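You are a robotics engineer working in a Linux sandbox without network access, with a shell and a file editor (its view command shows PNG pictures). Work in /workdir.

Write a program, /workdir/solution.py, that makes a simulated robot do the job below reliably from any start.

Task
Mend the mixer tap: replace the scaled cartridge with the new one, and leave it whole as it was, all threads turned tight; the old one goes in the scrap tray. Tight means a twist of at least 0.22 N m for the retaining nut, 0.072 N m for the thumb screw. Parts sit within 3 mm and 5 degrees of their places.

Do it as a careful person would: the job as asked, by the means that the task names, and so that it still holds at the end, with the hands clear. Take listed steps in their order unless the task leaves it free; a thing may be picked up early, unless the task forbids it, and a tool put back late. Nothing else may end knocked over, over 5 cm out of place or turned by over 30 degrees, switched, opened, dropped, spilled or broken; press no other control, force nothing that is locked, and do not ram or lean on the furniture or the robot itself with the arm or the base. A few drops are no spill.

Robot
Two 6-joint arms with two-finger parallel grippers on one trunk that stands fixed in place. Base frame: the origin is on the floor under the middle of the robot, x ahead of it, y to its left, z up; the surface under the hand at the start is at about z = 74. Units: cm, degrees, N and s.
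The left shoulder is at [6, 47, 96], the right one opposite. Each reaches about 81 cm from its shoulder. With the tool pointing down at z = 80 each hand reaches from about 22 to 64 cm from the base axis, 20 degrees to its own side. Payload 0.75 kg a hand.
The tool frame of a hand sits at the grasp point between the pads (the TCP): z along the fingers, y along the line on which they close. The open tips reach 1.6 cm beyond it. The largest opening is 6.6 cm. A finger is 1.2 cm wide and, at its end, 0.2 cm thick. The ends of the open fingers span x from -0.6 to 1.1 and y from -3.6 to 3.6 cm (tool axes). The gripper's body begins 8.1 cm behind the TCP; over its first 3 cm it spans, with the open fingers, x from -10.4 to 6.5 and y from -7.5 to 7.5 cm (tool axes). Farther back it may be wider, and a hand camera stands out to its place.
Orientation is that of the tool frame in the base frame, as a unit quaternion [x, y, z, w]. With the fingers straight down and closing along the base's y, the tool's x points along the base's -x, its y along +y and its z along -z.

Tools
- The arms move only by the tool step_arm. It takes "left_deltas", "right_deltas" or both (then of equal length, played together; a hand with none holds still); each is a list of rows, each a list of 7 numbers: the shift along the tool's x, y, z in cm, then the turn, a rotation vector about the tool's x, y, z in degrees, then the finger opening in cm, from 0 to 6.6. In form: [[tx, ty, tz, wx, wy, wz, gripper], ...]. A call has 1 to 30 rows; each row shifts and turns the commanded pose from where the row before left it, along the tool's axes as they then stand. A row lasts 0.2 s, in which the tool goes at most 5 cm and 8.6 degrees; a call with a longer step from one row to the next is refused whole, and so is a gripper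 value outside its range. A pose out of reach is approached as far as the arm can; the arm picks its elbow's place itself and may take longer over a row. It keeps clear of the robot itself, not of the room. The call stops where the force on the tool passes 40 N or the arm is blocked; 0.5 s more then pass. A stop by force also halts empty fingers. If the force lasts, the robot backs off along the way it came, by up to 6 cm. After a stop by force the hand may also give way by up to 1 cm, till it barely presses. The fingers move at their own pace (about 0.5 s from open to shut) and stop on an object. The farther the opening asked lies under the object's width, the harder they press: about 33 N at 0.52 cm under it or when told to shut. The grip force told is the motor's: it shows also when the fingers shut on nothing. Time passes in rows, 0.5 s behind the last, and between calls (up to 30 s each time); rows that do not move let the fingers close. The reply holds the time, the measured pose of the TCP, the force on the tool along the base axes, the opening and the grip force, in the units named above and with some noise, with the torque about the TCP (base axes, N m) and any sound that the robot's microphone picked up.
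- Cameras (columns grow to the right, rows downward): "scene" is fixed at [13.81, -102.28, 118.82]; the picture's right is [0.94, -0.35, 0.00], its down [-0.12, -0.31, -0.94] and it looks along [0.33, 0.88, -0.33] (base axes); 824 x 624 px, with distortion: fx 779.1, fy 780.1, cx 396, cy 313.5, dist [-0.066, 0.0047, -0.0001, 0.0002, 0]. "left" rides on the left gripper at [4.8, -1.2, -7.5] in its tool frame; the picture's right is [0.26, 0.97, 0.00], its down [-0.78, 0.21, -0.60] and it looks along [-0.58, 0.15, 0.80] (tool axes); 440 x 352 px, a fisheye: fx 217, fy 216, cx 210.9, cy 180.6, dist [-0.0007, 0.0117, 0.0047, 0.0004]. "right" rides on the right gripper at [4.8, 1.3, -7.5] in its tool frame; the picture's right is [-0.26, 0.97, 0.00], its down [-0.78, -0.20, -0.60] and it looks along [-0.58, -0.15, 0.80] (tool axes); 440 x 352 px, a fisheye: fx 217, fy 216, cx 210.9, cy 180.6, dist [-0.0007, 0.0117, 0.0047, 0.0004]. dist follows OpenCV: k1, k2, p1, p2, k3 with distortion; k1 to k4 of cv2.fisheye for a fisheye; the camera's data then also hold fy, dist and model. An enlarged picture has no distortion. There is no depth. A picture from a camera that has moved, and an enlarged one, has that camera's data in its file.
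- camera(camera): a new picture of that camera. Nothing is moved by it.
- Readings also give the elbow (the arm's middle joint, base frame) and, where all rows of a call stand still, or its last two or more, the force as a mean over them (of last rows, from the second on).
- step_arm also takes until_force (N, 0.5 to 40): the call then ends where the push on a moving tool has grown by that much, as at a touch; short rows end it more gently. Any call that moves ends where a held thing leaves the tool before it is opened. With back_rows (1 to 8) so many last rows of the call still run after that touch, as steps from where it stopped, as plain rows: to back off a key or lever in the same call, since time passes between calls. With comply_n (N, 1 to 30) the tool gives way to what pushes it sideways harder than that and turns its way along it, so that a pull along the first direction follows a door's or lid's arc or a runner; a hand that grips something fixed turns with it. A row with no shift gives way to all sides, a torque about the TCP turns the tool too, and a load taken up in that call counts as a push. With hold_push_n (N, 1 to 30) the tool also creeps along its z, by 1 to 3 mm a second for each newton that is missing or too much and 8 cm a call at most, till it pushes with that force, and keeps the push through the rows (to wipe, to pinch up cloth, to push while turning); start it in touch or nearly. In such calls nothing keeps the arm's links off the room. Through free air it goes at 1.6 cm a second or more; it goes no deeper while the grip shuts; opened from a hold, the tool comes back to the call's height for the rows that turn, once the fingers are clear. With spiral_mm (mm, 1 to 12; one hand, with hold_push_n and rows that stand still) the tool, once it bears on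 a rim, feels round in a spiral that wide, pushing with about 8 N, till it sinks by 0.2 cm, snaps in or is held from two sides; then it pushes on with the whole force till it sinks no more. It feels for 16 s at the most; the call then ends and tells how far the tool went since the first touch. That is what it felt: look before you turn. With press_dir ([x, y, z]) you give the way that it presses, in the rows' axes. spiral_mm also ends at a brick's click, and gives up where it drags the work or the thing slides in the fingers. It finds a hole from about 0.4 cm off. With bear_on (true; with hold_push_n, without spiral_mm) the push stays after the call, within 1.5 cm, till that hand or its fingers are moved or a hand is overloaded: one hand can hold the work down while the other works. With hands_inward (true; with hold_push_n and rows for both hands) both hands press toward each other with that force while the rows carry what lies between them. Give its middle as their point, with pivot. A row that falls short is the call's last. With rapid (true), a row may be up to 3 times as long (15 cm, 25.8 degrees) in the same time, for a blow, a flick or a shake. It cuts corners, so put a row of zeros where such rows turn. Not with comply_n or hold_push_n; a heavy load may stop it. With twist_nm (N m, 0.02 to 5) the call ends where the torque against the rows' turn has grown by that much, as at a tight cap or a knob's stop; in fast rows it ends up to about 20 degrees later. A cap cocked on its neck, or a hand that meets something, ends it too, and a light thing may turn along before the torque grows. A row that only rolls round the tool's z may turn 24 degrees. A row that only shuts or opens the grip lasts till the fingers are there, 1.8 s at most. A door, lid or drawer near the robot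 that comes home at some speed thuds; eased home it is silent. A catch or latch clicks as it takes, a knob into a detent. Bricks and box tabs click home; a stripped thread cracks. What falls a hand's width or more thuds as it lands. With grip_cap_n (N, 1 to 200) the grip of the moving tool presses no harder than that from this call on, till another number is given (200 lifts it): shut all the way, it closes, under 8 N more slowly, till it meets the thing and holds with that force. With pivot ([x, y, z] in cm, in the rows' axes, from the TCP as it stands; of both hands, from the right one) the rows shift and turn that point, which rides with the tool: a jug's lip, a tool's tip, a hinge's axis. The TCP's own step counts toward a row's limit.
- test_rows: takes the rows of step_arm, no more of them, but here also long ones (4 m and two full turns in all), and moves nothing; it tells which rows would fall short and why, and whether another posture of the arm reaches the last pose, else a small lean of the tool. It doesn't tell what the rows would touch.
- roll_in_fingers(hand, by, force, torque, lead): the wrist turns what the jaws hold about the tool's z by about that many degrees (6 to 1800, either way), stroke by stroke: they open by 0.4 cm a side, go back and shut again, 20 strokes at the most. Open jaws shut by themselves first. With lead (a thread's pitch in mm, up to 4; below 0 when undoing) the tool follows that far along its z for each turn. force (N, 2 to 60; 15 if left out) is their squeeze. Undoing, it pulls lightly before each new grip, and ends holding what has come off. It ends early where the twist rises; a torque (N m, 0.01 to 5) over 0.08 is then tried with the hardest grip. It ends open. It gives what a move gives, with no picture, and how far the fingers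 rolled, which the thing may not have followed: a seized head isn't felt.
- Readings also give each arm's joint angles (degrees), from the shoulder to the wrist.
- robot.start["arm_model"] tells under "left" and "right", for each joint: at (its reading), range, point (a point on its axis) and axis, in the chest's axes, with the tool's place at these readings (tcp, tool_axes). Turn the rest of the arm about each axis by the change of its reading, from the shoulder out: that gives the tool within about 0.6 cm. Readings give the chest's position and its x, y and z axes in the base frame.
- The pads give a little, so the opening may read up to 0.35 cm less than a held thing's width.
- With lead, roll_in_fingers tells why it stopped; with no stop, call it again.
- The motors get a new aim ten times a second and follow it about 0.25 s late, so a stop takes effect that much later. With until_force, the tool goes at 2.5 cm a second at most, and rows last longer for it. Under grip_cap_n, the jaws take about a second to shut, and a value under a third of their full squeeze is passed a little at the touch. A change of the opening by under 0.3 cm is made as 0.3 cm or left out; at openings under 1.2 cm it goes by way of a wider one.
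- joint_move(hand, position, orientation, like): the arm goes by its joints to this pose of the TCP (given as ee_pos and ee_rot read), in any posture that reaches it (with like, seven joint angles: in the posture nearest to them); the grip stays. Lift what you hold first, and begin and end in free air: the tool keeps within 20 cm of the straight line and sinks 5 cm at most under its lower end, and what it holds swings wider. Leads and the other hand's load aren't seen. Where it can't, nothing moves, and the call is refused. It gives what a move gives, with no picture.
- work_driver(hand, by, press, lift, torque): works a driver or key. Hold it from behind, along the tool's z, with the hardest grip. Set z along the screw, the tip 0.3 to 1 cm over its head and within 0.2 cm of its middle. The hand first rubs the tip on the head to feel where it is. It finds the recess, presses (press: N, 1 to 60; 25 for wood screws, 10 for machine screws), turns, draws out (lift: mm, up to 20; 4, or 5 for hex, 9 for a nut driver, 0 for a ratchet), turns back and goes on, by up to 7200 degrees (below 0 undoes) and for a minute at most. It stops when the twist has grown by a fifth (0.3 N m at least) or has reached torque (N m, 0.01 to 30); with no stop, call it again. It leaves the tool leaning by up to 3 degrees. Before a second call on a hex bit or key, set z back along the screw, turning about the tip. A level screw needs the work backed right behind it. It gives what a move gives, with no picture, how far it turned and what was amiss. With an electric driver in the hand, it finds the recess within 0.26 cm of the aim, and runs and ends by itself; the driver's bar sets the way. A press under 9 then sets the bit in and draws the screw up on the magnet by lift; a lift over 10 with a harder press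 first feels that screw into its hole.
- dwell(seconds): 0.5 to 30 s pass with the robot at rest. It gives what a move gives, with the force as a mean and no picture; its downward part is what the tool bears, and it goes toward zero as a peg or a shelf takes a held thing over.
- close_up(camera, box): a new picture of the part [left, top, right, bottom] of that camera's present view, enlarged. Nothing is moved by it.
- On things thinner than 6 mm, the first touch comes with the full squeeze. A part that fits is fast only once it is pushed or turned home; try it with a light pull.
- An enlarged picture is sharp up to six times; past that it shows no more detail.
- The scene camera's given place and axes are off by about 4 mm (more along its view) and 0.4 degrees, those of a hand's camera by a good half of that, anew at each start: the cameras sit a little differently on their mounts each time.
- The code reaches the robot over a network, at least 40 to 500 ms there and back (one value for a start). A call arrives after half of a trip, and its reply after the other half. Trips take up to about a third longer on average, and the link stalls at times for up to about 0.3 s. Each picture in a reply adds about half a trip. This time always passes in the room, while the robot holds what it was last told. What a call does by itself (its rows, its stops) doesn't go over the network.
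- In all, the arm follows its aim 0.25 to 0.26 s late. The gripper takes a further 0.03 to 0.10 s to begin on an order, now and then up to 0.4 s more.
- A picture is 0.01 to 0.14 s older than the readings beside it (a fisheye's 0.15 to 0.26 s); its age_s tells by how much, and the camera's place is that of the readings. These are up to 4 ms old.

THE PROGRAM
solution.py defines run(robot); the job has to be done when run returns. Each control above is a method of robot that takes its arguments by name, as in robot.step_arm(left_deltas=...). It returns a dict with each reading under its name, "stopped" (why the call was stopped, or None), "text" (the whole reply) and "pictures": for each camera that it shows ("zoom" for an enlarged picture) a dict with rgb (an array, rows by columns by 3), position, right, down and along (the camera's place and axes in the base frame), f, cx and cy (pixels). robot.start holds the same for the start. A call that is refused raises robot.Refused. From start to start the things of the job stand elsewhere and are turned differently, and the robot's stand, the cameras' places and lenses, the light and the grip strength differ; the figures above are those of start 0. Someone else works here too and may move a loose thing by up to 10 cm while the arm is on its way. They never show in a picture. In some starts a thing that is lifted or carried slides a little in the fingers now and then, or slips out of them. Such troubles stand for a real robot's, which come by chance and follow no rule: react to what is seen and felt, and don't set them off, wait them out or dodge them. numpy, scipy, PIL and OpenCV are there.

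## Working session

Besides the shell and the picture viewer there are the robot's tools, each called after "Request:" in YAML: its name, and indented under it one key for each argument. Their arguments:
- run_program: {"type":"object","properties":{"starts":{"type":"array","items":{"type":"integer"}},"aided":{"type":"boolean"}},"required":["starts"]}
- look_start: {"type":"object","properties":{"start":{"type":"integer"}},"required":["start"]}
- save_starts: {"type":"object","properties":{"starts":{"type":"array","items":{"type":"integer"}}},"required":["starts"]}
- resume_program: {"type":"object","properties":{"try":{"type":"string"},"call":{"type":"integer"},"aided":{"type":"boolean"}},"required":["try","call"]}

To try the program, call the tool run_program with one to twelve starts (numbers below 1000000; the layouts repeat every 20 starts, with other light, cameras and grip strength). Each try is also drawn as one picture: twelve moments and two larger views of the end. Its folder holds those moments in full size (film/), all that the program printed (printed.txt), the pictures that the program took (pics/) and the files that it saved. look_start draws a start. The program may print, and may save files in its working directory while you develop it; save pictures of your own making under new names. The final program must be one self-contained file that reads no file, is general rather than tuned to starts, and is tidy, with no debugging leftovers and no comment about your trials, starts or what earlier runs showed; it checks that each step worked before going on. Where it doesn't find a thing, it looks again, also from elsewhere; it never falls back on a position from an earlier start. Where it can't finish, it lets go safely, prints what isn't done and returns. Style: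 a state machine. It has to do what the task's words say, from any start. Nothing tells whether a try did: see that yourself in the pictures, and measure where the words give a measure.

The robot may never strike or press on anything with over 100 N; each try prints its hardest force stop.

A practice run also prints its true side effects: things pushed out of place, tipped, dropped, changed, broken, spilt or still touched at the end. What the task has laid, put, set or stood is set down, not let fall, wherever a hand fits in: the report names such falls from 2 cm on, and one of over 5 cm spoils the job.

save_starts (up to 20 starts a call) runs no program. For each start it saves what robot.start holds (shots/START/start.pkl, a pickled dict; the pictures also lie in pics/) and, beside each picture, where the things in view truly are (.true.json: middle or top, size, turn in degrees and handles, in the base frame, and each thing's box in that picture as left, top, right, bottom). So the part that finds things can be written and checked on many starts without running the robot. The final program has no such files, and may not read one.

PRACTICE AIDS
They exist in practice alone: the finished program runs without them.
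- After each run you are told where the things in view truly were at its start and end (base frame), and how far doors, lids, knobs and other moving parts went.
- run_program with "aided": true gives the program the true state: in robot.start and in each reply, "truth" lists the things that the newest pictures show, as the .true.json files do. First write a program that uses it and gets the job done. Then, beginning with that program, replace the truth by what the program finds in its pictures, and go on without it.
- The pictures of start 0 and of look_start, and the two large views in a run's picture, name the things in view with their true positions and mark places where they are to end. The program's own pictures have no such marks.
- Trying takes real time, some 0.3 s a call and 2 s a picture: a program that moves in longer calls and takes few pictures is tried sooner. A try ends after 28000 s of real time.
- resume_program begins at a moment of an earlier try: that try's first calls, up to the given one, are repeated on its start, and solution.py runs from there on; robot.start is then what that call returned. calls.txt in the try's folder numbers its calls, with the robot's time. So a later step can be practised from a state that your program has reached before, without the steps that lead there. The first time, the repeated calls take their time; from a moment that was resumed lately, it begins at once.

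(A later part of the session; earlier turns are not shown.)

Request:
run_program:
  starts: [1,2,3,5,6,7,8,9,10,11,13,14]
  aided: true

```text
start 1: the program ran to its end; ended at 839 s after 565 calls; force stops 0; side effects: mx screw is still touched; picture: runs/019_start1/film.png
truly, at the start (base frame, cm): mixer body middle [40.0, -13.9, 80.7], turned -102.0 degrees; new cartridge middle [49.6, -63.2, 77.7], turned -85.0 degrees; mixer lever middle [38.6, -13.6, 90.7], turned -102.0 degrees; dome shroud middle [41.9, -14.3, 87.8], turned -102.0 degrees; screw cover middle [41.9, -14.3, 92.2], turned -102.0 degrees; scrap top [35.3, 8.7, 74.4], turned -87.0 degrees; scrap tray middle [35.3, 8.7, 75.5], turned -87.0 degrees; tap leaflet middle [67.6, -28.2, 87.3], turned -92.0 degrees
truly, at the end (base frame, cm): mixer body middle [40.0, -13.9, 80.7], turned -102.0 degrees; new cartridge middle [41.9, -14.3, 87.7], turned -103.0 degrees; mixer lever middle [38.7, -13.4, 90.7], turned -105.0 degrees; dome shroud middle [41.9, -14.3, 87.9], turned -104.0 degrees; thumb screw middle [49.2, -46.7, 78.2], turned 96.0 degrees; screw cover middle [37.2, -50.3, 75.1], turned 178.0 degrees; scaled cartridge middle [35.3, 8.3, 77.7], turned -145.0 degrees; scrap top [35.3, 8.7, 74.4], turned -87.0 degrees; brown parts tray middle [41.3, -55.8, 74.8], turned -86.0 degrees; tap leaflet middle [67.6, -28.2, 87.3], turned -92.0 degrees; scrap tray middle [35.3, 8.7, 75.5], turned -87.0 degrees; small washing tub middle [88.0, -66.5, 78.5], turned -90.0 degrees
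fit: the dome does not go on
fit: the dome does not go on
EXC at 565 TypeError("'float' object is not iterable")
end 565 ['new', 'nut', 'dome', 'lever']

start 2: the program ran to its end; ended at 417 s after 239 calls; force stops 12, the hardest at 41 N; side effects: mx dome is still touched; mx lever is still touched; picture: runs/019_start2/film.png
truly, at the start (base frame, cm): mixer body middle [37.7, 0.2, 80.7], turned -95.0 degrees; new cartridge middle [48.0, -47.1, 77.7], turned -105.0 degrees; mixer lever middle [36.3, 0.3, 90.7], turned -95.0 degrees; dome shroud middle [39.6, 0.0, 87.8], turned -95.0 degrees; screw cover middle [39.6, 0.0, 92.2], turned -95.0 degrees; scrap top [39.2, 26.3, 74.4], turned -111.0 degrees; scrap tray middle [39.2, 26.3, 75.5], turned -111.0 degrees
truly, at the end (base frame, cm): mixer body middle [37.7, 0.2, 80.7], turned -95.0 degrees; new cartridge middle [48.2, -47.1, 77.7], turned -105.0 degrees; mixer lever middle [46.5, -34.7, 75.9], turned -180.0 degrees; retaining nut middle [39.6, 0.0, 87.3], turned -95.0 degrees; dome shroud middle [42.9, -37.3, 77.5], turned 180.0 degrees; thumb screw middle [52.9, -31.3, 75.6], turned 95.0 degrees; screw cover middle [39.8, -30.5, 75.1], turned 180.0 degrees; scaled cartridge middle [39.6, 0.0, 87.7], turned -95.0 degrees; scrap top [39.2, 26.3, 74.4], turned -111.0 degrees; brown parts tray middle [42.5, -37.3, 74.8], turned -105.0 degrees; scrap tray middle [39.2, 26.3, 75.5], turned -111.0 degrees; tap leaflet middle [73.8, -4.5, 87.3], turned -86.0 degrees
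put_aside: the lever left the fingers
put_aside: the right arm was stopped: stopped in row 2 (right hand): the force on the tool passed its limit at 40 N (the readings are from after the stop); the commanded pose is now the measured one
put_aside: the right arm was stopped: stopped in row 2 (right hand): the force on the tool passed its limit at 40 N (the readings are from after the stop); the commanded pose is now the measured one
put_aside: the right arm was stopped: stopped in row 2 (right hand): the force on the tool passed its limit at 40 N (the readings are from after the stop); the commanded pose is now the measured one
put_aside: the right arm was stopped: stopped in row 2 (right hand): the force on the tool passed its limit at 40 N (the readings are from after the stop); the commanded pose is now the measured one
end 239 ['old', 'nut']

start 3: the program ran to its end; ended at 1657 s after 1346 calls; force stops 0; side effects: mx cartridge is still touched; picture: runs/019_start3/film.png
truly, at the start (base frame, cm): mixer body middle [41.6, -12.6, 80.7], turned -159.0 degrees; new cartridge middle [53.4, -53.6, 77.7], turned -87.0 degrees; mixer lever middle [41.1, -11.3, 90.7], turned -159.0 degrees; dome shroud middle [42.3, -14.4, 87.8], turned -159.0 degrees; screw cover middle [42.3, -14.4, 92.2], turned -159.0 degrees; scrap top [45.0, 18.3, 74.4], turned -62.0 degrees; scrap tray middle [45.0, 18.3, 75.5], turned -62.0 degrees; brown parts tray middle [44.9, -46.1, 74.8], turned -87.0 degrees
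truly, at the end (base frame, cm): mixer body middle [41.6, -12.6, 80.7], turned -159.0 degrees; new cartridge middle [42.4, -14.4, 88.3], turned -69.0 degrees; mixer lever middle [42.6, -50.4, 75.9], turned 179.0 degrees; retaining nut middle [36.7, -37.4, 75.2], turned 108.0 degrees; dome shroud middle [50.9, -45.6, 75.7], turned 179.0 degrees; thumb screw middle [53.0, -37.1, 75.6], turned 42.0 degrees; screw cover middle [43.3, -40.1, 75.1], turned -180.0 degrees; scaled cartridge middle [45.2, 17.8, 77.7], turned -127.0 degrees; scrap top [45.0, 18.3, 74.4], turned -62.0 degrees; brown parts tray middle [44.9, -46.1, 74.8], turned -87.0 degrees; tap leaflet middle [78.1, -17.5, 87.3], turned -103.0 degrees; scrap tray middle [45.0, 18.3, 75.5], turned -62.0 degrees
fetch: the new is not where it was
fit: the new does not go on
fit: the new does not go on
fit: the new does not go on
fit: the new does not go on
end 1346 []

start 5: the program ran to its end; ended at 1827 s after 1489 calls; force stops 0; side effects: mx cartridge is still touched; picture: runs/019_start5/film.png
truly, at the start (base frame, cm): mixer body middle [42.7, -7.4, 80.7], turned -175.0 degrees; new cartridge middle [44.7, -59.0, 77.7], turned -100.0 degrees; mixer lever middle [42.5, -6.0, 90.7], turned -175.0 degrees; dome shroud middle [42.9, -9.4, 87.8], turned -175.0 degrees; screw cover middle [42.9, -9.4, 92.2], turned -175.0 degrees; scrap top [36.2, 16.2, 74.4], turned -87.0 degrees; scrap tray middle [36.2, 16.2, 75.5], turned -87.0 degrees; tap leaflet middle [66.3, -18.2, 87.3], turned -94.0 degrees; brown parts tray middle [38.3, -49.7, 74.8], turned -100.0 degrees
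truly, at the end (base frame, cm): mixer body middle [42.6, -7.7, 80.7], turned -175.0 degrees; new cartridge middle [42.8, -9.6, 88.3], turned -86.0 degrees; mixer lever middle [43.0, -47.2, 75.9], turned 180.0 degrees; retaining nut middle [32.7, -39.5, 75.2], turned 90.0 degrees; dome shroud middle [33.0, -53.3, 75.7], turned 179.0 degrees; thumb screw middle [48.2, -42.9, 75.6], turned 11.0 degrees; screw cover middle [36.4, -43.4, 75.1], turned 180.0 degrees; scaled cartridge middle [36.3, 16.0, 77.7], turned -137.0 degrees; scrap top [36.2, 16.2, 74.4], turned -87.0 degrees; tap leaflet middle [66.3, -18.2, 87.3], turned -94.0 degrees; scrap tray middle [36.2, 16.2, 75.5], turned -87.0 degrees; brown parts tray middle [38.3, -49.7, 74.8], turned -100.0 degrees
fit: the new does not go on
fit: the new does not go on
fit: the new does not go on
fit: the new does not go on
fit: the new does not go on
end 1489 []

start 6: the program ran to its end; ended at 980 s after 635 calls; force stops 0; side effects: mx screw is still touched; picture: runs/019_start6/film.png
truly, at the start (base frame, cm): mixer body middle [37.5, -9.4, 80.7], turned -142.0 degrees; new cartridge middle [44.3, -52.3, 77.7], turned -107.0 degrees; mixer lever middle [36.7, -8.3, 90.7], turned -142.0 degrees; dome shroud middle [38.7, -10.9, 87.8], turned -142.0 degrees; screw cover middle [38.7, -10.9, 92.2], turned -142.0 degrees; scrap top [34.4, 20.6, 74.4], turned -94.0 degrees; scrap tray middle [34.4, 20.6, 75.5], turned -94.0 degrees
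truly, at the end (base frame, cm): mixer body middle [37.5, -9.3, 80.7], turned -142.0 degrees; mixer lever middle [36.7, -8.2, 90.7], turned -142.0 degrees; dome shroud middle [38.7, -10.8, 87.9], turned -147.0 degrees; thumb screw middle [49.6, -36.6, 77.9], turned 50.0 degrees; screw cover middle [36.7, -35.4, 75.1], turned 179.0 degrees; scrap top [34.4, 20.6, 74.4], turned -94.0 degrees; brown parts tray middle [39.2, -42.3, 74.8], turned -107.0 degrees; tap leaflet middle [68.3, -14.9, 87.3], turned -89.0 degrees; scrap tray middle [34.4, 20.6, 75.5], turned -94.0 degrees; small washing tub middle [88.0, -56.5, 78.5], turned -90.0 degrees
fetch: the new is not where it was
fetch: the nut was not found
fit: the dome does not go on
EXC at 635 TypeError("'float' object is not iterable")
end 635 ['new', 'nut', 'dome', 'lever']

start 7: the program ran to its end; ended at 1110 s after 700 calls; force stops 0; side effects: mx screw is still touched; picture: runs/019_start7/film.png
truly, at the start (base frame, cm): mixer body middle [44.1, -7.9, 80.7], turned -153.0 degrees; new cartridge middle [43.8, -47.0, 77.7], turned -98.0 degrees; mixer lever middle [43.4, -6.7, 90.7], turned -153.0 degrees; dome shroud middle [44.9, -9.7, 87.8], turned -153.0 degrees; screw cover middle [44.9, -9.7, 92.2], turned -153.0 degrees; scrap top [36.3, 25.1, 74.4], turned -100.0 degrees; scrap tray middle [36.3, 25.1, 75.5], turned -100.0 degrees; brown parts tray middle [37.1, -37.9, 74.8], turned -98.0 degrees
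truly, at the end (base frame, cm): mixer body middle [44.0, -7.9, 80.7], turned -153.0 degrees; mixer lever middle [43.5, -6.7, 90.7], turned -155.0 degrees; dome shroud middle [44.9, -9.7, 87.9], turned -156.0 degrees; thumb screw middle [47.0, -30.6, 78.0], turned 42.0 degrees; screw cover middle [38.4, -32.0, 75.1], turned 179.0 degrees; scaled cartridge middle [36.8, 24.9, 77.7], turned -127.0 degrees; scrap top [36.3, 25.1, 74.4], turned -100.0 degrees; brown parts tray middle [37.3, -37.8, 74.8], turned -99.0 degrees; scrap tray middle [36.3, 25.1, 75.5], turned -100.0 degrees; tap leaflet middle [71.9, -3.6, 87.3], turned -84.0 degrees; yellow t-shirt middle [88.3, -45.6, 77.6], its own corners (two of the hem, then the upper outer ends) [[80.4, -46.0, 74.5], [87.6, -45.2, 74.5], [93.2, -55.4, 74.5], [82.8, -37.9, 74.5]], the middle of its top edge [96.7, -47.9, 74.9], 21% lying open; small washing tub middle [88.0, -46.5, 78.5], turned -90.0 degrees
take_off: the cover does not come off
fit: the dome does not go on
fit: the dome does not go on
fit: the dome does not go on
EXC at 700 TypeError("'float' object is not iterable")
end 700 ['new', 'nut', 'dome', 'lever']

start 8: the program ran to its end; ended at 952 s after 642 calls; force stops 0; side effects: mx screw is still touched; picture: runs/019_start8/film.png
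truly, at the start (base frame, cm): mixer body middle [37.8, -6.8, 80.7], turned -124.0 degrees; new cartridge middle [50.3, -53.6, 77.7], turned -86.0 degrees; mixer lever middle [36.6, -6.0, 90.7], turned -124.0 degrees; dome shroud middle [39.4, -7.9, 87.8], turned -124.0 degrees; screw cover middle [39.4, -7.9, 92.2], turned -124.0 degrees; scrap top [35.2, 20.2, 74.4], turned -80.0 degrees; scrap tray middle [35.2, 20.2, 75.5], turned -80.0 degrees; brown parts tray middle [41.8, -46.1, 74.8], turned -86.0 degrees; tap leaflet middle [71.8, -13.1, 87.3], turned -80.0 degrees
truly, at the end (base frame, cm): mixer body middle [37.5, -6.7, 80.7], turned -124.0 degrees; new cartridge middle [39.1, -7.8, 87.7], turned -125.0 degrees; mixer lever middle [36.4, -5.8, 90.5], turned -125.0 degrees; retaining nut middle [39.1, -7.8, 87.3], turned -98.0 degrees; dome shroud middle [56.6, -8.2, 75.4], turned 39.0 degrees; thumb screw middle [49.6, -37.2, 78.0], turned 64.0 degrees; screw cover middle [38.5, -40.2, 75.1], turned 179.0 degrees; scaled cartridge middle [35.3, 20.3, 77.7], turned -134.0 degrees; scrap top [35.2, 20.2, 74.4], turned -80.0 degrees; brown parts tray middle [41.8, -46.1, 74.8], turned -86.0 degrees; tap leaflet middle [71.8, -13.1, 87.3], turned -80.0 degrees; scrap tray middle [35.2, 20.2, 75.5], turned -80.0 degrees; yellow t-shirt middle [88.3, -55.6, 77.6], its own corners (two of the hem, then the upper outer ends) [[80.4, -56.0, 74.5], [87.6, -55.2, 74.5], [93.2, -65.4, 74.5], [82.8, -47.9, 74.5]], the middle of its top edge [96.7, -57.9, 74.9], 21% lying open; small washing tub middle [88.0, -56.5, 78.5], turned -90.0 degrees
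EXC at 642 TypeError("'float' object is not iterable")
end 642 ['new', 'nut', 'dome', 'lever']

start 9: the program ran to its end; ended at 649 s after 366 calls; force stops 9, the hardest at 46 N; side effects: none; picture: runs/019_start9/film.png
truly, at the start (base frame, cm): mixer body middle [37.3, -11.9, 80.7], turned -160.0 degrees; new cartridge middle [51.8, -50.9, 77.7], turned -91.0 degrees; mixer lever middle [36.9, -10.6, 90.7], turned -160.0 degrees; dome shroud middle [38.0, -13.7, 87.8], turned -160.0 degrees; screw cover middle [38.0, -13.7, 92.2], turned -160.0 degrees; scrap top [38.2, 26.3, 74.4], turned -73.0 degrees; brown parts tray middle [43.9, -42.7, 74.8], turned -91.0 degrees; scrap tray middle [38.2, 26.3, 75.5], turned -73.0 degrees
truly, at the end (base frame, cm): mixer body middle [37.3, -11.9, 80.7], turned -160.0 degrees; new cartridge middle [38.0, -13.8, 87.7], turned -161.0 degrees; mixer lever middle [40.1, -45.2, 75.9], turned -179.0 degrees; retaining nut middle [49.0, -42.7, 77.7], turned 110.0 degrees; dome shroud middle [49.7, -42.6, 75.7], turned -177.0 degrees; thumb screw middle [53.3, -34.3, 75.6], turned 33.0 degrees; screw cover middle [40.2, -34.9, 75.1], turned -179.0 degrees; scaled cartridge middle [38.4, 26.1, 77.7], turned -122.0 degrees; scrap top [38.2, 26.3, 74.4], turned -73.0 degrees; brown parts tray middle [44.6, -42.6, 74.8], turned -91.0 degrees; scrap tray middle [38.2, 26.3, 75.5], turned -73.0 degrees; tap leaflet middle [76.7, -12.8, 87.3], turned -84.0 degrees; yellow t-shirt middle [93.3, -50.6, 77.6], its own corners (two of the hem, then the upper outer ends) [[85.4, -51.0, 74.5], [92.6, -50.2, 74.5], [98.2, -60.4, 74.5], [87.8, -42.9, 74.5]], the middle of its top edge [101.7, -52.9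, 74.9], 21% lying open; small washing tub middle [93.0, -51.5, 78.5], turned -90.0 degrees
put_aside: the dome left the fingers
put_aside: the right arm was stopped: stopped in row 2 (right hand): the force on the tool passed its limit at 42 N (the readings are from after the stop); the commanded pose is now the measured one
put_aside: the nut is not where it was
fetch: the nut was not found
fetch: the nut was not found
end 366 ['new']

start 10: the program ran to its end; ended at 782 s after 315 calls; force stops 0; side effects: none; picture: runs/019_start10/film.png
truly, at the start (base frame, cm): mixer body middle [35.1, -4.1, 80.7], turned -118.0 degrees; new cartridge middle [52.6, -51.1, 77.7], turned -93.0 degrees; mixer lever middle [33.9, -3.5, 90.7], turned -118.0 degrees; dome shroud middle [36.8, -5.1, 87.8], turned -118.0 degrees; screw cover middle [36.8, -5.1, 92.2], turned -118.0 degrees; scrap top [40.2, 20.1, 74.4], turned -75.0 degrees; scrap tray middle [40.2, 20.1, 75.5], turned -75.0 degrees; brown parts tray middle [45.0, -42.7, 74.8], turned -93.0 degrees
truly, at the end (base frame, cm): mixer body middle [35.2, -4.3, 80.7], turned -119.0 degrees; new cartridge middle [52.7, -51.1, 77.7], turned -93.0 degrees; mixer lever middle [46.7, -39.4, 75.9], turned 179.0 degrees; retaining nut middle [39.5, -40.9, 75.2], turned 138.0 degrees; dome shroud middle [40.2, -48.3, 75.7], turned 179.0 degrees; thumb screw middle [54.1, -34.6, 75.6], turned 67.0 degrees; screw cover middle [40.9, -36.2, 75.1], turned 179.0 degrees; scaled cartridge middle [52.6, -11.1, 77.3], turned -136.0 degrees; scrap top [40.2, 20.1, 74.4], turned -75.0 degrees; tap leaflet middle [76.8, -10.8, 87.3], turned -75.0 degrees; brown parts tray middle [45.1, -42.7,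 74.8], turned -93.0 degrees; scrap tray middle [40.2, 20.1, 75.5], turned -75.0 degrees
take_over: the fingers shut to 0.0 cm, which is not the old
take_over: the old is not where it was
take_over: the old was not found
take_over: the old was not found
take_over: the old was not found
end 315 []

start 11: the program ran to its end; ended at 930 s after 515 calls; force stops 0; side effects: mx screw is still touched; picture: runs/019_start11/film.png
truly, at the start (base frame, cm): mixer body middle [38.2, -19.8, 80.7], turned -88.0 degrees; new cartridge middle [50.5, -59.2, 77.7], turned -99.0 degrees; mixer lever middle [36.8, -19.9, 90.7], turned -88.0 degrees; dome shroud middle [40.2, -19.7, 87.8], turned -88.0 degrees; screw cover middle [40.2, -19.7, 92.2], turned -88.0 degrees; scrap top [39.0, 17.9, 74.4], turned -74.0 degrees; scrap tray middle [39.0, 17.9, 75.5], turned -74.0 degrees; brown parts tray middle [43.9, -50.0, 74.8], turned -99.0 degrees
truly, at the end (base frame, cm): mixer body middle [38.2, -19.8, 80.7], turned -87.0 degrees; mixer lever middle [36.8, -19.8, 90.5], turned -88.0 degrees; dome shroud middle [40.1, -19.7, 87.8], turned -87.0 degrees; thumb screw middle [53.7, -43.0, 78.1], turned 116.0 degrees; screw cover middle [40.6, -43.4, 75.1], turned -178.0 degrees; scaled cartridge middle [39.0, 17.8, 77.7], turned -131.0 degrees; scrap top [39.0, 17.9, 74.4], turned -74.0 degrees; brown parts tray middle [44.0, -50.0, 74.8], turned -99.0 degrees; scrap tray middle [39.0, 17.9, 75.5], turned -74.0 degrees; tap leaflet middle [74.2, -9.8, 87.3], turned -103.0 degrees; yellow t-shirt middle [93.3, -55.6, 77.6], its own corners (two of the hem, then the upper outer ends) [[85.4, -56.0, 74.5], [92.6, -55.2, 74.5], [98.2, -65.4,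 74.5], [87.8, -47.9, 74.5]], the middle of its top edge [101.7, -57.9, 74.9], 21% lying open; small washing tub middle [93.0, -56.5, 78.5], turned -90.0 degrees
fit: the dome does not go on
EXC at 515 TypeError("'float' object is not iterable")
end 515 ['new', 'nut', 'dome', 'lever']

start 13: the program ran to its end; ended at 979 s after 330 calls; force stops 0; side effects: none; picture: runs/019_start13/film.png
truly, at the start (base frame, cm): mixer body middle [37.5, 0.1, 80.7], turned -161.0 degrees; new cartridge middle [54.6, -45.4, 77.7], turned -79.0 degrees; mixer lever middle [37.1, 1.4, 90.7], turned -161.0 degrees; dome shroud middle [38.2, -1.8, 87.8], turned -161.0 degrees; screw cover middle [38.2, -1.8, 92.2], turned -161.0 degrees; scrap top [39.7, 27.8, 74.4], turned -111.0 degrees; scrap tray middle [39.7, 27.8, 75.5], turned -111.0 degrees; brown parts tray middle [45.2, -39.1, 74.8], turned -79.0 degrees
truly, at the end (base frame, cm): mixer body middle [37.7, -0.1, 80.7], turned -159.0 degrees; new cartridge middle [54.8, -45.3, 77.7], turned -79.0 degrees; mixer lever middle [42.4, -44.0, 75.9], turned -180.0 degrees; retaining nut middle [36.4, -31.8, 75.2], turned 94.0 degrees; dome shroud middle [50.9, -36.4, 75.7], turned 179.0 degrees; thumb screw middle [52.2, -28.9, 75.6], turned 21.0 degrees; screw cover middle [42.7, -33.5, 75.1], turned 178.0 degrees; scaled cartridge middle [34.4, -16.8, 77.3], turned -157.0 degrees; brown parts tray middle [45.4, -38.9, 74.8], turned -79.0 degrees; tap leaflet middle [74.7, -4.3, 87.3], turned -84.0 degrees
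take_over: the old is not where it was
take_over: the old was not found
take_over: the old was not found
take_over: the old was not found
take_over: the old was not found
end 330 []

start 14: the program ran to its end; ended at 903 s after 331 calls; force stops 0; side effects: none; picture: runs/019_start14/film.png
truly, at the start (base frame, cm): mixer body middle [33.5, 2.2, 80.7], turned -136.0 degrees; new cartridge middle [46.2, -38.6, 77.7], turned -101.0 degrees; mixer lever middle [32.5, 3.2, 90.7], turned -136.0 degrees; dome shroud middle [34.8, 0.8, 87.8], turned -136.0 degrees; screw cover middle [34.8, 0.8, 92.2], turned -136.0 degrees; scrap top [37.7, 30.1, 74.4], turned -106.0 degrees; scrap tray middle [37.7, 30.1, 75.5], turned -106.0 degrees; brown parts tray middle [39.8, -29.2, 74.8], turned -101.0 degrees
truly, at the end (base frame, cm): mixer body middle [33.5, 2.2, 80.7], turned -136.0 degrees; new cartridge middle [46.3, -38.5, 77.7], turned -101.0 degrees; mixer lever middle [43.1, -26.6, 75.9], turned 179.0 degrees; retaining nut middle [34.7, -26.7, 75.2], turned 116.0 degrees; dome shroud middle [34.7, -34.0, 75.7], turned 180.0 degrees; thumb screw middle [50.0, -22.3, 75.6], turned 44.0 degrees; screw cover middle [36.9, -22.4, 75.1], turned -180.0 degrees; scaled cartridge middle [46.8, -5.7, 77.3], turned -142.0 degrees; scrap top [37.7, 30.1, 74.4], turned -106.0 degrees; tap leaflet middle [71.7, 3.7, 87.3], turned -83.0 degrees; brown parts tray middle [40.0, -29.1, 74.8], turned -101.0 degrees; scrap tray middle [37.7, 30.1, 75.5], turned -106.0 degrees
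take_over: the old is not where it was
take_over: the old is not where it was
take_over: the old was not found
take_over: the old was not found
take_over: the old was not found
end 331 []
```

```bash
cd /workdir/runs; for d in 019_*; do echo $d $(grep "==" $d/log.txt | sed -n '1p;$p' | awk '{print $2,$NF}'); done; grep -A14 "EXC Trace" 019_start1/log.txt | tail -8; awk '/STATE fit .*new.\]/{p=1} p' 019_start1/log.txt | grep -v "fit tap\|fit neck" | cut -c1-175 | sed -n '12,150p'
```

```text
019_start1 0s] 09:12:23 839s] 09:33:36
019_start10 0s] 09:11:35 782s] 09:34:30
019_start11 0s] 09:12:24 929s] 09:34:25
019_start13 0s] 09:12:16 978s] 09:39:23
019_start14 0s] 09:13:19 903s] 09:38:07
019_start2 0s] 09:11:36 416s] 09:23:00
019_start3 0s] 09:11:35 1657s] 09:58:11
019_start5 0s] 09:11:33 1827s] 10:00:29
019_start6 0s] 09:12:23 980s] 09:37:39
019_start7 0s] 09:13:08 1109s] 09:41:13
019_start8 0s] 09:13:13 952s] 09:37:39
019_start9 0s] 09:13:19 648s] 09:29:53
    ~~~~~~~~~~^^^^^^^^^^^^^^^^^^^^^^^^^^^^^^^^^^^^^^^^^^^^^^^^^^^^^^^^^^^^^^^^^^^^^^^^^^^^^^^^^^^^^^^^^^^^
  File "solution.py", line 1550, in g
    r = f(s, *a, **k)
  File "solution.py", line 1197, in mount
    clear = max(part.depth, *(apply(self.belief.pose(other, base), SHAPES[other].corners)[:, 2].max() - seat
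                              for other in beneath if other != "lever"))
TypeError: 'float' object is not iterable
 09:33:36
[359 570s]    truth nut [42.2, -14.4, 90.1] [89.3, 90.9] yaw -63.0 tilt 1 | belief [ 41.53 -13.41  89.39] yaw 95 tilt 0.9
[364 576s]   settle 1.77 0.04 -> [-0.05  0.01 -0.08 -0.17 -0.26 -0.11]
[371 582s]   creep -1.18 5 1.77 -> True p[ 41.31 -13.35  88.84] F[-9.4 -9.2 -1.3] Tz 0.04 q6 1.6 w 4.62 33.3  
[375 586s]   creep -0.45 5 -> False p[ 41.33 -13.34  88.8 ] F[-9.3 -7.8 -1. ] Tz 0.06 q6 1.4 w 4.59 32.6  
[375 586s] == STATE fasten ['new', 'nut'] 09:26:59
[375 586s] screw_in right nut
[377 590s]   roll 160.64 -> p[ 41.3  -13.36  88.67] F[-7.4 -7.8  2.4] Tz 0.04 q6 161.3 w 4.59 32.3  
[379 594s]   roll -323.73 -> p[ 41.51 -13.22  88.68] F[-2.9 -3.7 -0.5] Tz -0.01 q6 -161.0 w 6.19 0.0  
[381 596s]   settle 1.6 0.07 3 -> [ 0.01  0.01  0.1   0.29 -0.2  -0.53]
[382 598s]   close_on right nut 8 -> p[ 41.29 -13.39  88.88] F[ 6.6  7.1 -0.2] Tz -0.01 q6 -161.8 w 4.62 7.4  
[384 604s]   roll 323.85 -> p[ 41.29 -13.35  88.85] F[ 4.6  3.8 -1. ] Tz 0.02 q6 161.3 w 4.62 6.7  
[386 609s]   roll -323.81 -> p[ 41.35 -13.52  88.94] F[6.1 6.8 0.1] Tz -0.01 q6 -161.2 w 6.22 0.0  
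[387 610s]   settle 1.6 0.07 3 -> [-0.02  0.01 -0.09  0.09  0.09 -0.59]
[388 612s]   close_on right nut 8 -> p[ 41.33 -13.36  88.84] F[-5.  -5.1 -0.4] Tz 0.01 q6 -161.8 w 4.69 8.2  
[390 616s]   roll 323.78 -> p[ 41.31 -13.34  88.68] F[-0.8 -0.6 -0.2] Tz 0.02 q6 161.6 w 4.69 8.8  
[392 620s]   roll -323.84 -> p[ 41.35 -13.23  88.69] F[2.7 2.5 1.1] Tz 0.01 q6 -161.5 w 6.19 0.1  
[393 621s]   settle 1.6 0.07 3 -> [-0.04 -0.08  0.06  0.25 -0.09 -0.24]
[394 623s]   close_on right nut 8 -> p[ 41.17 -13.41  88.45] F[1.6 2.  0.6] Tz -0.02 q6 -161.8 w 4.66 8.3  
[396 628s]   ** right p[ 41.29 -13.41  88.34] F[-1.  -0.5 -0.8] Tz -0.14 q6 121.3 w 4.62 7.2 stopped in row 14 (right hand): the torque grew by the amount asked; the commanded
[396 628s]   roll 323.78 -> p[ 41.29 -13.41  88.34] F[-1.  -0.5 -0.8] Tz -0.14 q6 121.3 w 4.62 7.2 stopped in row 14 (right hand): the torque grew by the amount asked; the com
[396 628s] tighten right nut
[398 631s]   roll -49.91 -> p[ 41.24 -13.43  88.34] F[-1.2  1.  -0.1] Tz -0.01 q6 70.3 w 6.22 0.1  
[398 631s]   settle 1.6 0.07 3 -> [ 0.01 -0.06  0.08 -0.15  0.1   0.  ]
[399 632s]   close_on right nut 200 -> p[ 41.28 -13.4   88.35] F[-4.4 -3.5 -0.2] Tz -0.07 q6 70.3 w 4.59 32.8  
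[400 633s]   probe p[ 41.29 -13.4   88.34] F[3.5 2.5 1.9] Tz 0.29 q6 70.4 w 4.59 33.2  
[401 634s]   probe p[ 41.27 -13.38  88.34] F[3.  3.1 3.5] Tz 0.24 q6 73.1 w 4.56 31.8  
[402 636s]   probe p[ 41.31 -13.41  88.34] F[3.3 2.8 1.5] Tz 0.38 q6 74.7 w 4.56 31.5  
[403 637s]   probe p[ 41.33 -13.43  88.35] F[-1.9 -2.4  0.7] Tz 0.55 q6 76.7 w 4.56 31.5  
[404 638s]   probe p[ 41.3  -13.41  88.34] F[2.7 2.4 1.5] Tz 0.53 q6 78.5 w 4.56 31.4  
[407 641s]    fit nut OK n 73 share 0.85 sur 3.0 [-0.07 -0.03  0.2   0.11 -0.1  -0.  ]
[407 641s]    truth nut [41.9, -14.4, 87.3] [86.5, 88.1] yaw -79.0 tilt 0 | belief [ 41.26 -13.35  86.55] yaw -101 tilt 0.1
[407 641s] == STATE fetch ['new', 'nut'] 09:28:09
[407 641s] approach right dome -90
[409 647s]    fit dome OK n 149 share 0.75 0.74 sur 1.1 [-0.02 -0.04  0.03  0.18 -0.05  0.  ]
[409 647s]    truth dome [36.9, -62.2, 75.7] [74.4, 77.1] yaw 179.0 tilt 0 | belief [ 37.18 -61.48  74.41] yaw 180 tilt 0.0
[411 648s]    fit dome OK n 149 share 0.59 0.68 sur 1.4 [-0.1   0.11  0.08  0.22  0.03 -0.  ]
[411 648s]    truth dome [36.9, -62.2, 75.7] [74.4, 77.1] yaw 179.0 tilt 0 | belief [ 37.27 -61.6   74.41] yaw 180 tilt 0.0
[413 652s]   settle 1.6 0.07 -> [-0.04  0.02 -0.04  0.12 -0.08  0.22]
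[414 653s]   close_on right dome -> p[ 37.3  -61.7   76.31] F[-3.7  1.7  2.4] Tz -0.03 q6 68.0 w 5.1 33.3  
[417 656s]   creep 0.5 15 -> True p[ 37.43 -61.77  76.87] F[ 6.1 -2.  -5.9] Tz -0.01 q6 67.5 w 5.1 32.8  
[419 658s]    fit dome OK n 140 share 0.76 0.74 sur 1.2 [ 0.   -0.02  0.02  0.65 -0.3  -0.02]
[419 658s]    truth dome [37.3, -62.3, 77.6] [76.3, 79.0] yaw 179.0 tilt 1 | belief [ 37.56 -61.62  76.3 ] yaw 180 tilt 0.8
[419 658s]   lift right dome 1.2 -> [ 0.11 -0.    1.89] [ 0.01  0.   -1.  ]
[419 658s] == STATE fit ['new', 'nut'] 09:28:34
[419 658s] mount right dome tap 12.4 -11.41 0.15
[421 664s]    fit dome OK n 140 share 0.64 0.66 sur 0.7 [-0.   -0.02  0.02  0.15 -0.12 -0.01]
[421 664s]    truth dome [45.3, -15.3, 91.3] [89.9, 92.8] yaw -103.0 tilt 1 | belief [ 44.62 -14.23  90.05] yaw -102 tilt 1.1
[422 664s]    fit nut OK n 53 share 0.92 sur 1.9 [-0.01 -0.    0.14 -0.   -0.07 -0.  ]
[423 664s]    fit nut OK n 53 share 0.89 sur 1.9 [-0.02  0.    0.12 -0.1  -0.02 -0.  ]
[423 664s]    truth nut [41.9, -14.4, 87.3] [86.5, 88.1] yaw -79.0 tilt 0 | belief [ 41.27 -13.35  86.59] yaw -101 tilt 0.1
[425 667s]    fit dome OK n 140 share 0.64 0.63 sur 0.5 [-0.   -0.    0.02  0.14 -0.01 -0.  ]
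[425 667s]    truth dome [44.1, -16.6, 90.8] [89.4, 92.2] yaw -105.0 tilt 1 | belief [ 43.45 -15.55  89.48] yaw -105 tilt 1.5
[427 671s]   ** right p[ 43.69 -15.69  91.26] F[2.6 2.1 0.4] Tz -0.01 q6 55.8 w 5.1 33.2 stopped in row 6 (right hand): the arm was blocked; the commanded pose is now the meas
[430 677s]   ** right p[ 43.74 -15.69  90.93] F[3.3 2.2 1.9] Tz -0.02 q6 55.6 w 5.1 33.2 stopped in row 4 (right hand): the arm was blocked; the commanded pose is now the meas
[433 682s]   ** right p[ 43.78 -15.64  90.91] F[3.1 2.7 2.6] Tz 0.0 q6 55.4 w 5.1 32.6 stopped in row 4 (right hand): the arm was blocked; the commanded pose is now the measur
[434 685s]   settle 1.88 0.04 -> [-2.81 -1.75 -0.63 -0.18 -1.47  3.2 ]
[434 685s] !! SETBACK the dome does not go on | truth {'mixer body': ([40.0, -13.9, 80.7], -103.0, 0), 'new cartridge': ([42.0, -14.3, 87.7], -103.0, 0), 'mixer lever': ([42.6
[434 685s] == STATE recover ['new', 'nut'] 09:29:22
[445 696s]   creep 0.6 10 -> True p[ 43.36 -15.91  91.57] F[12.4 -0.8 -5.9] Tz -0.03 q6 56.3 w 5.1 32.9  
[447 699s] == STATE resume ['new', 'nut'] 09:29:44
[447 699s] == STATE fit ['new', 'nut'] 09:29:45
[447 699s] mount right dome tap 12.4 -11.44 0.15
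[449 701s]    fit dome OK n 136 share 0.31 0.55 sur 1.5 [-0.   -0.09  0.02 -7.41  0.21  0.02]
[449 701s]    truth dome [45.8, -15.2, 92.8] [91.1, 94.4] yaw -103.0 tilt 6 | belief [ 44.95 -14.12  91.48] yaw -102 tilt 6.8
[450 701s]    fit nut OK n 56 share 0.88 sur 1.9 [-0.01 -0.01  0.14  0.02 -0.07 -0.  ]
[451 701s]    fit nut OK n 56 share 0.84 sur 1.9 [-0.01 -0.    0.14 -0.05 -0.05 -0.  ]
[451 701s]    truth nut [41.9, -14.3, 87.3] [86.5, 88.1] yaw -79.0 tilt 0 | belief [ 41.27 -13.34  86.61] yaw -101 tilt 0.1
[453 704s]    fit dome OK n 136 share 0.63 0.68 sur 0.5 [-0.01  0.01  0.03  1.45  0.58 -0.21]
[453 704s]    truth dome [44.2, -16.6, 91.2] [89.7, 92.7] yaw -106.0 tilt 3 | belief [ 43.63 -15.57  89.81] yaw -105 tilt 2.0
[455 709s]   ** right p[ 43.44 -15.73  91.27] F[3.6 1.7 0.8] Tz -0.01 q6 60.2 w 5.1 33.1 stopped in row 6 (right hand): the arm was blocked; the commanded pose is now the meas
[458 714s]   ** right p[ 43.57 -15.57  90.95] F[2.7 3.5 2.1] Tz -0.02 q6 60.2 w 5.1 33.6 stopped in row 4 (right hand): the arm was blocked; the commanded pose is now the meas
[461 720s]   ** right p[ 43.58 -15.55  90.62] F[3.2 3.2 1. ] Tz -0.02 q6 60.2 w 5.13 33.3 stopped in row 5 (right hand): the arm was blocked; the commanded pose is now the mea
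[462 722s]   settle 1.85 0.04 -> [-2.72 -1.75 -0.02  0.46 -1.3   3.6 ]
[462 722s] !! SETBACK the dome does not go on | truth {'mixer body': ([40.0, -13.9, 80.7], -102.0, 0), 'new cartridge': ([41.9, -14.3, 87.7], -103.0, 0), 'mixer lever': ([42.6
[462 722s] == STATE recover ['new', 'nut'] 09:30:32
[470 730s]   creep 0.6 10 -> True p[ 43.24 -15.82  91.2 ] F[14.4  0.7 -5.1] Tz -0.01 q6 60.9 w 5.1 32.9  
[472 733s] == STATE resume ['new', 'nut'] 09:30:52
[472 733s] == STATE fit ['new', 'nut'] 09:30:52
[472 733s] mount right dome tap 12.4 -11.44 0.15
[474 735s]    fit dome OK n 132 share 0.24 0.69 sur 2.5 [ -0.    -0.03   0.1  -11.62   1.01  -0.3 ]
[474 735s]    truth dome [45.9, -15.3, 93.1] [91.2, 95.1] yaw -105.0 tilt 12 | belief [ 44.92 -14.1   91.87] yaw -103 tilt 11.3
[475 735s]    fit nut OK n 74 share 0.74 sur 2.1 [-0.03 -0.03  0.1   0.14 -0.1  -0.  ]
[476 735s]    fit nut OK n 73 share 0.81 sur 1.6 [-0.01 -0.02  0.1   0.04 -0.03 -0.  ]
[476 735s]    truth nut [41.9, -14.3, 87.3] [86.5, 88.1] yaw -79.0 tilt 0 | belief [ 41.25 -13.33  86.62] yaw -101 tilt 0.1
[478 739s]    fit dome OK n 132 share 0.64 0.64 sur 2.0 [ 0.01  0.06 -0.04 -0.57  0.16 -0.  ]
[478 739s]    truth dome [41.9, -14.1, 90.8] [89.3, 92.2] yaw -103.0 tilt 1 | belief [ 41.16 -13.06  89.42] yaw -101 tilt 0.3
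[483 744s]   settle 1.77 0.04 -> [-0.02 -0.    0.03  0.61 -0.04  0.21]
[488 750s]   creep -1.08 5 1.77 -> True p[ 40.95 -13.17  89.11] F[-5.8 -7.1 -0.5] Tz 0.06 q6 71.4 w 5.1 32.6  
[495 756s]   creep -1.29 5 -> False p[ 40.94 -13.13  88.34] F[-8.6 -7.8  4. ] Tz 0.08 q6 71.6 w 5.1 32.4  
[495 756s] == STATE fasten ['new', 'nut', 'dome'] 09:31:29
[504 765s]   creep -0.8 22 -> False p[ 40.99 -13.08  88.28] F[-16.6 -14.7  16.2] Tz 0.18 q6 71.4 w 5.13 33.0  
[507 768s]    fit dome OK n 121 share 0.56 sur 1.4 [ 0.02 -0.    0.06 -0.04 -0.34  0.  ]
[507 768s]    truth dome [41.9, -14.3, 87.9] [86.5, 89.2] yaw -103.0 tilt 0 | belief [ 41.26 -13.36  86.44] yaw -101 tilt 0.1
[507 768s] == STATE fetch ['new', 'nut', 'dome'] 09:31:46
[507 768s] approach right lever -88.4
[509 774s]    fit lever OK n 135 share 0.79 0.77 sur 2.1 [-0.04  0.01 -0.11  0.04 -0.08 -0.05]
[509 774s]    truth lever [42.6, -52.7, 75.9] [74.4, 77.3] yaw 180.0 tilt 0 | belief [ 42.67 -55.2   74.38] yaw -178 tilt 0.0
[511 776s]    fit lever OK n 135 share 0.78 0.78 sur 0.9 [ 0.    0.02 -0.05 -0.07 -0.01 -0.06]
[511 776s]    truth lever [42.6, -52.7, 75.9] [74.4, 77.3] yaw 180.0 tilt 0 | belief [ 42.67 -55.2   74.38] yaw -178 tilt 0.0
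[513 779s]   settle 1.6 0.07 -> [ 0.01 -0.02  0.12  0.16 -0.06 -0.09]
[514 781s]   close_on right lever -> p[ 42.6  -55.29  76.24] F[ 2.2 -0.4  3.3] Tz -0.08 q6 78.7 w 4.01 33.5  
[517 784s]   creep 0.5 15 -> True p[ 42.52 -55.25  76.7 ] F[ 5.9 -1.3 -6.3] Tz -0.03 q6 78.3 w 4.01 33.1  
[519 785s]    fit lever OK n 135 share 0.69 0.76 sur 1.3 [ 0.07  0.05 -0.07 -0.77 -0.89 -0.41]
[519 785s]    truth lever [42.5, -52.7, 77.5] [76.1, 79.0] yaw 180.0 tilt 0 | belief [ 42.61 -55.19  76.05] yaw -179 tilt 0.7
[519 785s]   lift right lever 1.2 -> [ 0.07 -0.02  1.88] [-0.01 -0.   -1.  ]
[519 785s] == STATE fit ['new', 'nut', 'dome'] 09:32:10
[519 785s] mount right lever tap 15.2 -11.41 0.0
[521 791s]    fit lever OK n 135 share 0.65 0.66 sur 2.1 [ 0.    0.02 -0.06 -0.74  0.08  0.1 ]
[521 791s]    truth lever [41.7, -14.3, 94.3] [92.8, 95.9] yaw -103.0 tilt 1 | belief [ 44.31 -14.04  92.89] yaw -102 tilt 1.3
[522 791s]    fit dome OK n 60 share 0.88 sur 1.6 [-0.01 -0.04  0.1   0.    0.13 -0.01]
[523 791s]    fit dome OK n 60 share 0.83 sur 1.5 [-0.02 -0.01  0.12 -0.02 -0.03 -0.  ]
[523 791s]    fit new FAIL n 0 share 0.00 sur 0.0 [0. 0. 0. 0. 0. 0.]
[523 791s]    truth dome [41.9, -14.3, 87.9] [86.5, 89.2] yaw -103.0 tilt 0 | belief [ 41.24 -13.33  86.47] yaw -101 tilt 0.1
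[525 794s]    fit lever OK n 135 share 0.64 0.69 sur 1.3 [-0.03  0.15 -0.15  1.34  1.43 -0.09]
[525 794s]    truth lever [38.8, -13.7, 93.9] [92.3, 95.4] yaw -103.0 tilt 1 | belief [ 41.57 -13.48  92.25] yaw -102 tilt 1.7
[532 802s]   settle 2.04 0.04 -> [-0.04 -0.02 -0.    0.16  0.22  0.44]
[539 809s]   creep -1.1 5 2.04 -> True p[ 41.26 -13.25  92.11] F[ 1.4 -0.1  2. ] Tz 0.01 q6 57.8 w 4.01 32.9  
[547 817s]   creep -1.34 5 -> False p[ 41.33 -13.22  91.13] F[-7.6 -7.3  4.8] Tz 0.02 q6 57.8 w 4.01 33.1  
[547 817s] == STATE fasten ['new', 'nut', 'dome', 'lever'] 09:33:03
[550 820s]    fit lever OK n 135 share 0.64 sur 4.0 [ 0.03 -0.   -0.23  0.18  0.12 -3.09]
[550 820s]    truth lever [38.7, -13.4, 90.7] [89.2, 92.1] yaw -105.0 tilt 0 | belief [ 41.24 -13.35  89.19] yaw -104 tilt 0.1
[550 820s] == STATE fetch ['new', 'nut', 'dome', 'lever'] 09:33:08
[550 820s] approach right screw -90
[552 825s]    fit screw OK n 53 share 0.70 0.74 sur 0.5 [ 0.02  0.05 -0.02 -0.14 -0.13  0.  ]
[552 825s]    truth screw [49.1, -46.8, 75.6] [74.7, 76.6] yaw 96.0 tilt 0 | belief [ 49.06 -45.86  75.63] yaw -40 tilt 1.4
[554 827s]    fit screw OK n 53 share 0.79 0.81 sur 1.1 [ 0.01 -0.    0.04  0.23 -0.22 -0.  ]
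[554 827s]    truth screw [49.1, -46.8, 75.6] [74.7, 76.6] yaw 96.0 tilt 0 | belief [ 49.07 -45.86  75.64] yaw -40 tilt 1.3
[557 831s]   settle 1.6 0.07 -> [-0.04 -0.05  0.05  0.18 -0.09  0.  ]
[558 832s]   close_on right screw -> p[ 49.03 -45.87  77.45] F[-6.5 -0.3  2.4] Tz 0.04 q6 93.6 w 1.43 33.3  
[563 837s]   creep 0.5 15 -> True p[ 49.06 -45.81  78.11] F[ 6.1 -1.  -5.8] Tz -0.01 q6 93.6 w 1.43 32.6  
[565 839s]    fit screw OK n 36 share 0.86 0.83 sur 1.3 [-0.04  0.02  0.01  0.29 -0.07  0.1 ]
[565 839s]    truth screw [49.2, -46.7, 78.2] [77.3, 79.2] yaw 96.0 tilt 1 | belief [ 49.14 -45.76  78.22] yaw -40 tilt 0.4
[565 839s]   lift right screw 1.8 -> [ 0.05 -0.02  1.8 ] [ 0.01  0.01 -1.  ]
[565 839s] == STATE fit ['new', 'nut', 'dome', 'lever'] 09:33:36
[565 839s] mount right screw tap 17.5 43.67 0.35
[565 839s] EXC Traceback (most recent call last):
  File "solution.py", line 1571, in drive
    state = job.attempt(state)
  File "solution.py", line 1304, in attempt
```

```bash
cd /workdir/runs; for s in 2 9; do echo "--- $s"; grep -n -B9 "left the fingers" 019_start$s/log.txt | head -12 | cut -c1-420;  n=$(grep -m1 "left the fingers" 019_start$s/log.txt | sed 's/^\[\([0-9]*\).*/\1/'); awk -v n=$n '$1>=n-4 && $1<=n+1' 019_start$s/calls_log.txt | cut -c1-380; done; grep -c "left the tool" 019_*/calls_log.txt; grep -o "^[0-9]* [0-9.]* \|heard: [a-z, ]*" 019_*/calls_log.txt | grep -B1 heard | grep -v "^--" | paste - - | sed 's/019_start//; s/.calls_log.txt//g; s/019_start[0-9]*://' | tr '\n' ';'
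```

```text
--- 2
154-[142 269s] == STATE put_aside ['old', 'nut', 'dome'] 09:19:14
155-[144 275s]    fit lever OK n 135 share 0.65 0.67 sur 1.4 [ 0.02  0.01 -0.05 -0.25  0.12 -0.07]
156-[144 275s]    truth lever [42.2, -34.4, 91.0] [89.5, 92.5] yaw 179.0 tilt 1 | belief [ 42.36 -37.6   89.58] yaw 179 tilt 2.9
157-[145 275s]    fit tray OK n 79 share 0.89 0.89 sur 0.8 [ 0.11  0.02 -0.79  0.2   0.09 -0.08]
158-[145 275s]    fit screw OK n 53 share 0.92 sur 0.7 [ 0.01 -0.04 -0.01 -0.   -0.11 -0.01]
159-[145 275s]    fit cover FAIL n 0 share 0.00 0.00 sur 0.0 [0. 0. 0. 0. 0. 0.]
160-[145 275s]    fit new FAIL n 0 share 0.00 0.00 sur 0.0 [0. 0. 0. 0. 0. 0.]
161-[145 275s] set_down right lever
162-[146 280s]   ** right p[ 45.58 -38.06  81.93] F[1.1 1.1 2.2] Tz -0.02 q6 102.6 w 0.0 21.6 stopped in row 6 (right hand): the held thing left the tool; the commanded pose is now the measured one heard: thud
163:[146 280s] !! SETBACK the lever left the fingers | truth {'mixer body': ([37.7, 0.2, 80.7], -95.0, 0), 'new cartridge': ([48.0, -47.2, 77.7], -105.0, 0), 'mixer lever': ([45.4, -35.0, 75.9], -178.0, 0), 'dome shroud': ([39.6, 0.0, 87.8], -95.0, 0), 'screw cover': ([39.7, -30.5, 75.1], 180.0, 0), 'scrap tray': ([39.2, 26.3, 75.5], -111.0, 0), 'tap leaflet': ([73.8, -4.5, 87.3], -86.0, 0), 'brown parts tray': ([42.
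142 269.1 close_up {'camera': 'right', 'box': [84, 17, 285, 217]} -> 
143 274.6 step_arm {'right_deltas': (17, [-24.85, -23.05, 3.98, 2.78, -0.01, 87.05], 0.0)} -> [42.1, -37.76, 91.8] [0.5, -0.6, 1.7] [-0.08, 0.2, 0.03] 4.0 29.1 
144 274.6 close_up {'camera': 'right', 'box': [83, 17, 285, 218]} -> 
145 274.6 close_up {'camera': 'right', 'box': [86, 0, 338, 248]} -> 
146 280.1 step_arm {'right_deltas': (8, [-0.51, 3.3, 12.74, -1.15, -3.3, -0.02], 0.0)} -> [45.29, -38.18, 81.92] [1.1, 1.1, 2.2] [0.0, 0.18, -0.02] 0.0 21.6 ['heard: thud', 'stopped in row 6 (right hand): the held thing left the tool; the commanded pose is now the measured one']
147 281.2 step_arm {'right_deltas': (1, [0.0, 0.0, 0.0, 0.0, 0.0, 0.0], 1.6)} -> [45.29, -38.19, 81.89] [1.4, 0.3, -1.1] [0.0, -0.07, 0.01] 1.6 0.0 
--- 9
182-[159 297s]    fit dome OK n 141 share 0.82 0.80 sur 0.6 [-0.01  0.01  0.01  0.14  0.04 -0.  ]
183-[159 297s]    truth dome [44.1, -42.9, 91.7] [90.3, 93.1] yaw -178.0 tilt 1 | belief [ 43.87 -43.36  90.45] yaw -180 tilt 0.3
184-[160 297s]    fit tray OK n 85 share 0.88 0.89 sur 1.0 [ 0.05  0.06 -0.84  0.24 -0.01 -0.11]
185-[160 297s]    fit cover OK n 71 share 0.72 0.70 sur 3.0 [-0.13 -0.25  0.04 -0.19 -0.08  0.02]
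186-[160 297s]    fit screw OK n 53 share 0.83 0.83 sur 1.5 [ 0.03 -0.07  0.01  0.06  0.06  0.01]
187-[160 297s]    fit new FAIL n 0 share 0.00 0.00 sur 0.0 [0. 0. 0. 0. 0. 0.]
188-[160 297s]    fit lever FAIL n 0 share 0.00 0.00 sur 0.0 [0. 0. 0. 0. 0. 0.]
189-[160 297s] set_down right dome
190-[161 304s]   ** right p[ 48.09 -43.59  78.63] F[ 2.  -0.3  1.9] Tz 0.05 q6 93.5 w 0.0 19.5 stopped in row 8 (right hand): the held thing left the tool; the commanded pose is now the measured one 
191:[161 304s] !! SETBACK the dome left the fingers | truth {'mixer body': ([37.3, -11.9, 80.7], -160.0, 0), 'new cartridge': ([51.8, -50.8, 77.7], -91.0, 0), 'mixer lever': ([39.5, -45.3, 75.9], -179.0, 0), 'dome shroud': ([48.0, -42.8, 75.7], -179.0, 0), 'screw cover': ([39.6, -35.0, 75.1], -179.0, 0), 'brown parts tray': ([44.0, -42.7, 74.8], -91.0, 0), 'scrap tray': ([38.2, 26.3, 75.5], -73.0, 0), 'tap leaflet': 
157 292.6 close_up {'camera': 'right', 'box': [137, 83, 286, 233]} -> 
158 297.4 step_arm {'right_deltas': (14, [-29.45, 1.69, -1.95, -1.21, -0.74, 18.81], 0.0)} -> [44.13, -42.64, 92.34] [0.1, 0.0, 3.7] [-0.04, 0.21, 0.01] 5.12 33.2 
159 297.4 close_up {'camera': 'right', 'box': [138, 83, 286, 233]} -> 
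160 297.4 close_up {'camera': 'right', 'box': [84, 0, 322, 240]} -> 
161 304.0 step_arm {'right_deltas': (8, [-1.05, 4.32, 13.6, 0.3, -0.52, 2.02], 0.0)} -> [48.2, -43.05, 78.75] [2.0, -0.3, 1.9] [-0.02, 0.2, 0.05] 0.0 19.5 ['stopped in row 8 (right hand): the held thing left the tool; the commanded pose is now the measured one']
162 305.2 step_arm {'right_deltas': (1, [0.0, 0.0, 0.0, 0.0, 0.0, 0.0], 1.6)} -> [48.18, -43.09, 78.73] [-0.8, -0.1, -0.3] [0.03, 0.04, -0.04] 1.61 0.1 
019_start1/calls_log.txt:0
019_start10/calls_log.txt:0
019_start11/calls_log.txt:0
019_start13/calls_log.txt:0
019_start14/calls_log.txt:0
019_start2/calls_log.txt:1
019_start3/calls_log.txt:0
019_start5/calls_log.txt:0
019_start6/calls_log.txt:0
019_start7/calls_log.txt:0
019_start8/calls_log.txt:0
019_start9/calls_log.txt:1
1:29 84.1 	heard: pop;1:155 273.6 	heard: pop;10:29 85.7 	heard: pop;10:30 86.8 	heard: snap;10:37 94.1 	heard: pop;10:153 282.2 	heard: pop;11:30 92.8 	heard: pop;11:155 318.6 	heard: pop;11:455 836.0 	heard: snap;13:37 101.9 	heard: pop;13:166 322.9 	heard: pop;14:32 95.8 	heard: pop;14:163 321.0 	heard: pop;2:33 93.8 	heard: pop;2:146 280.1 	heard: thud;2:160 301.2 	heard: pop;3:30 85.1 	heard: pop;3:157 276.8 	heard: pop;5:31 91.1 	heard: pop;5:32 92.2 	heard: snap;5:41 101.8 	heard: pop;5:162 292.3 	heard: pop;6:30 83.5 	heard: pop;6:154 267.2 	heard: pop;7:31 93.6 	heard: pop;7:32 94.8 	heard: snap;7:61 131.6 	heard: pop;7:192 347.6 	heard: pop;8:30 87.4 	heard: pop;8:159 286.9 	heard: pop;9:30 90.3 	heard: pop;9:153 287.9 	heard: pop;
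```

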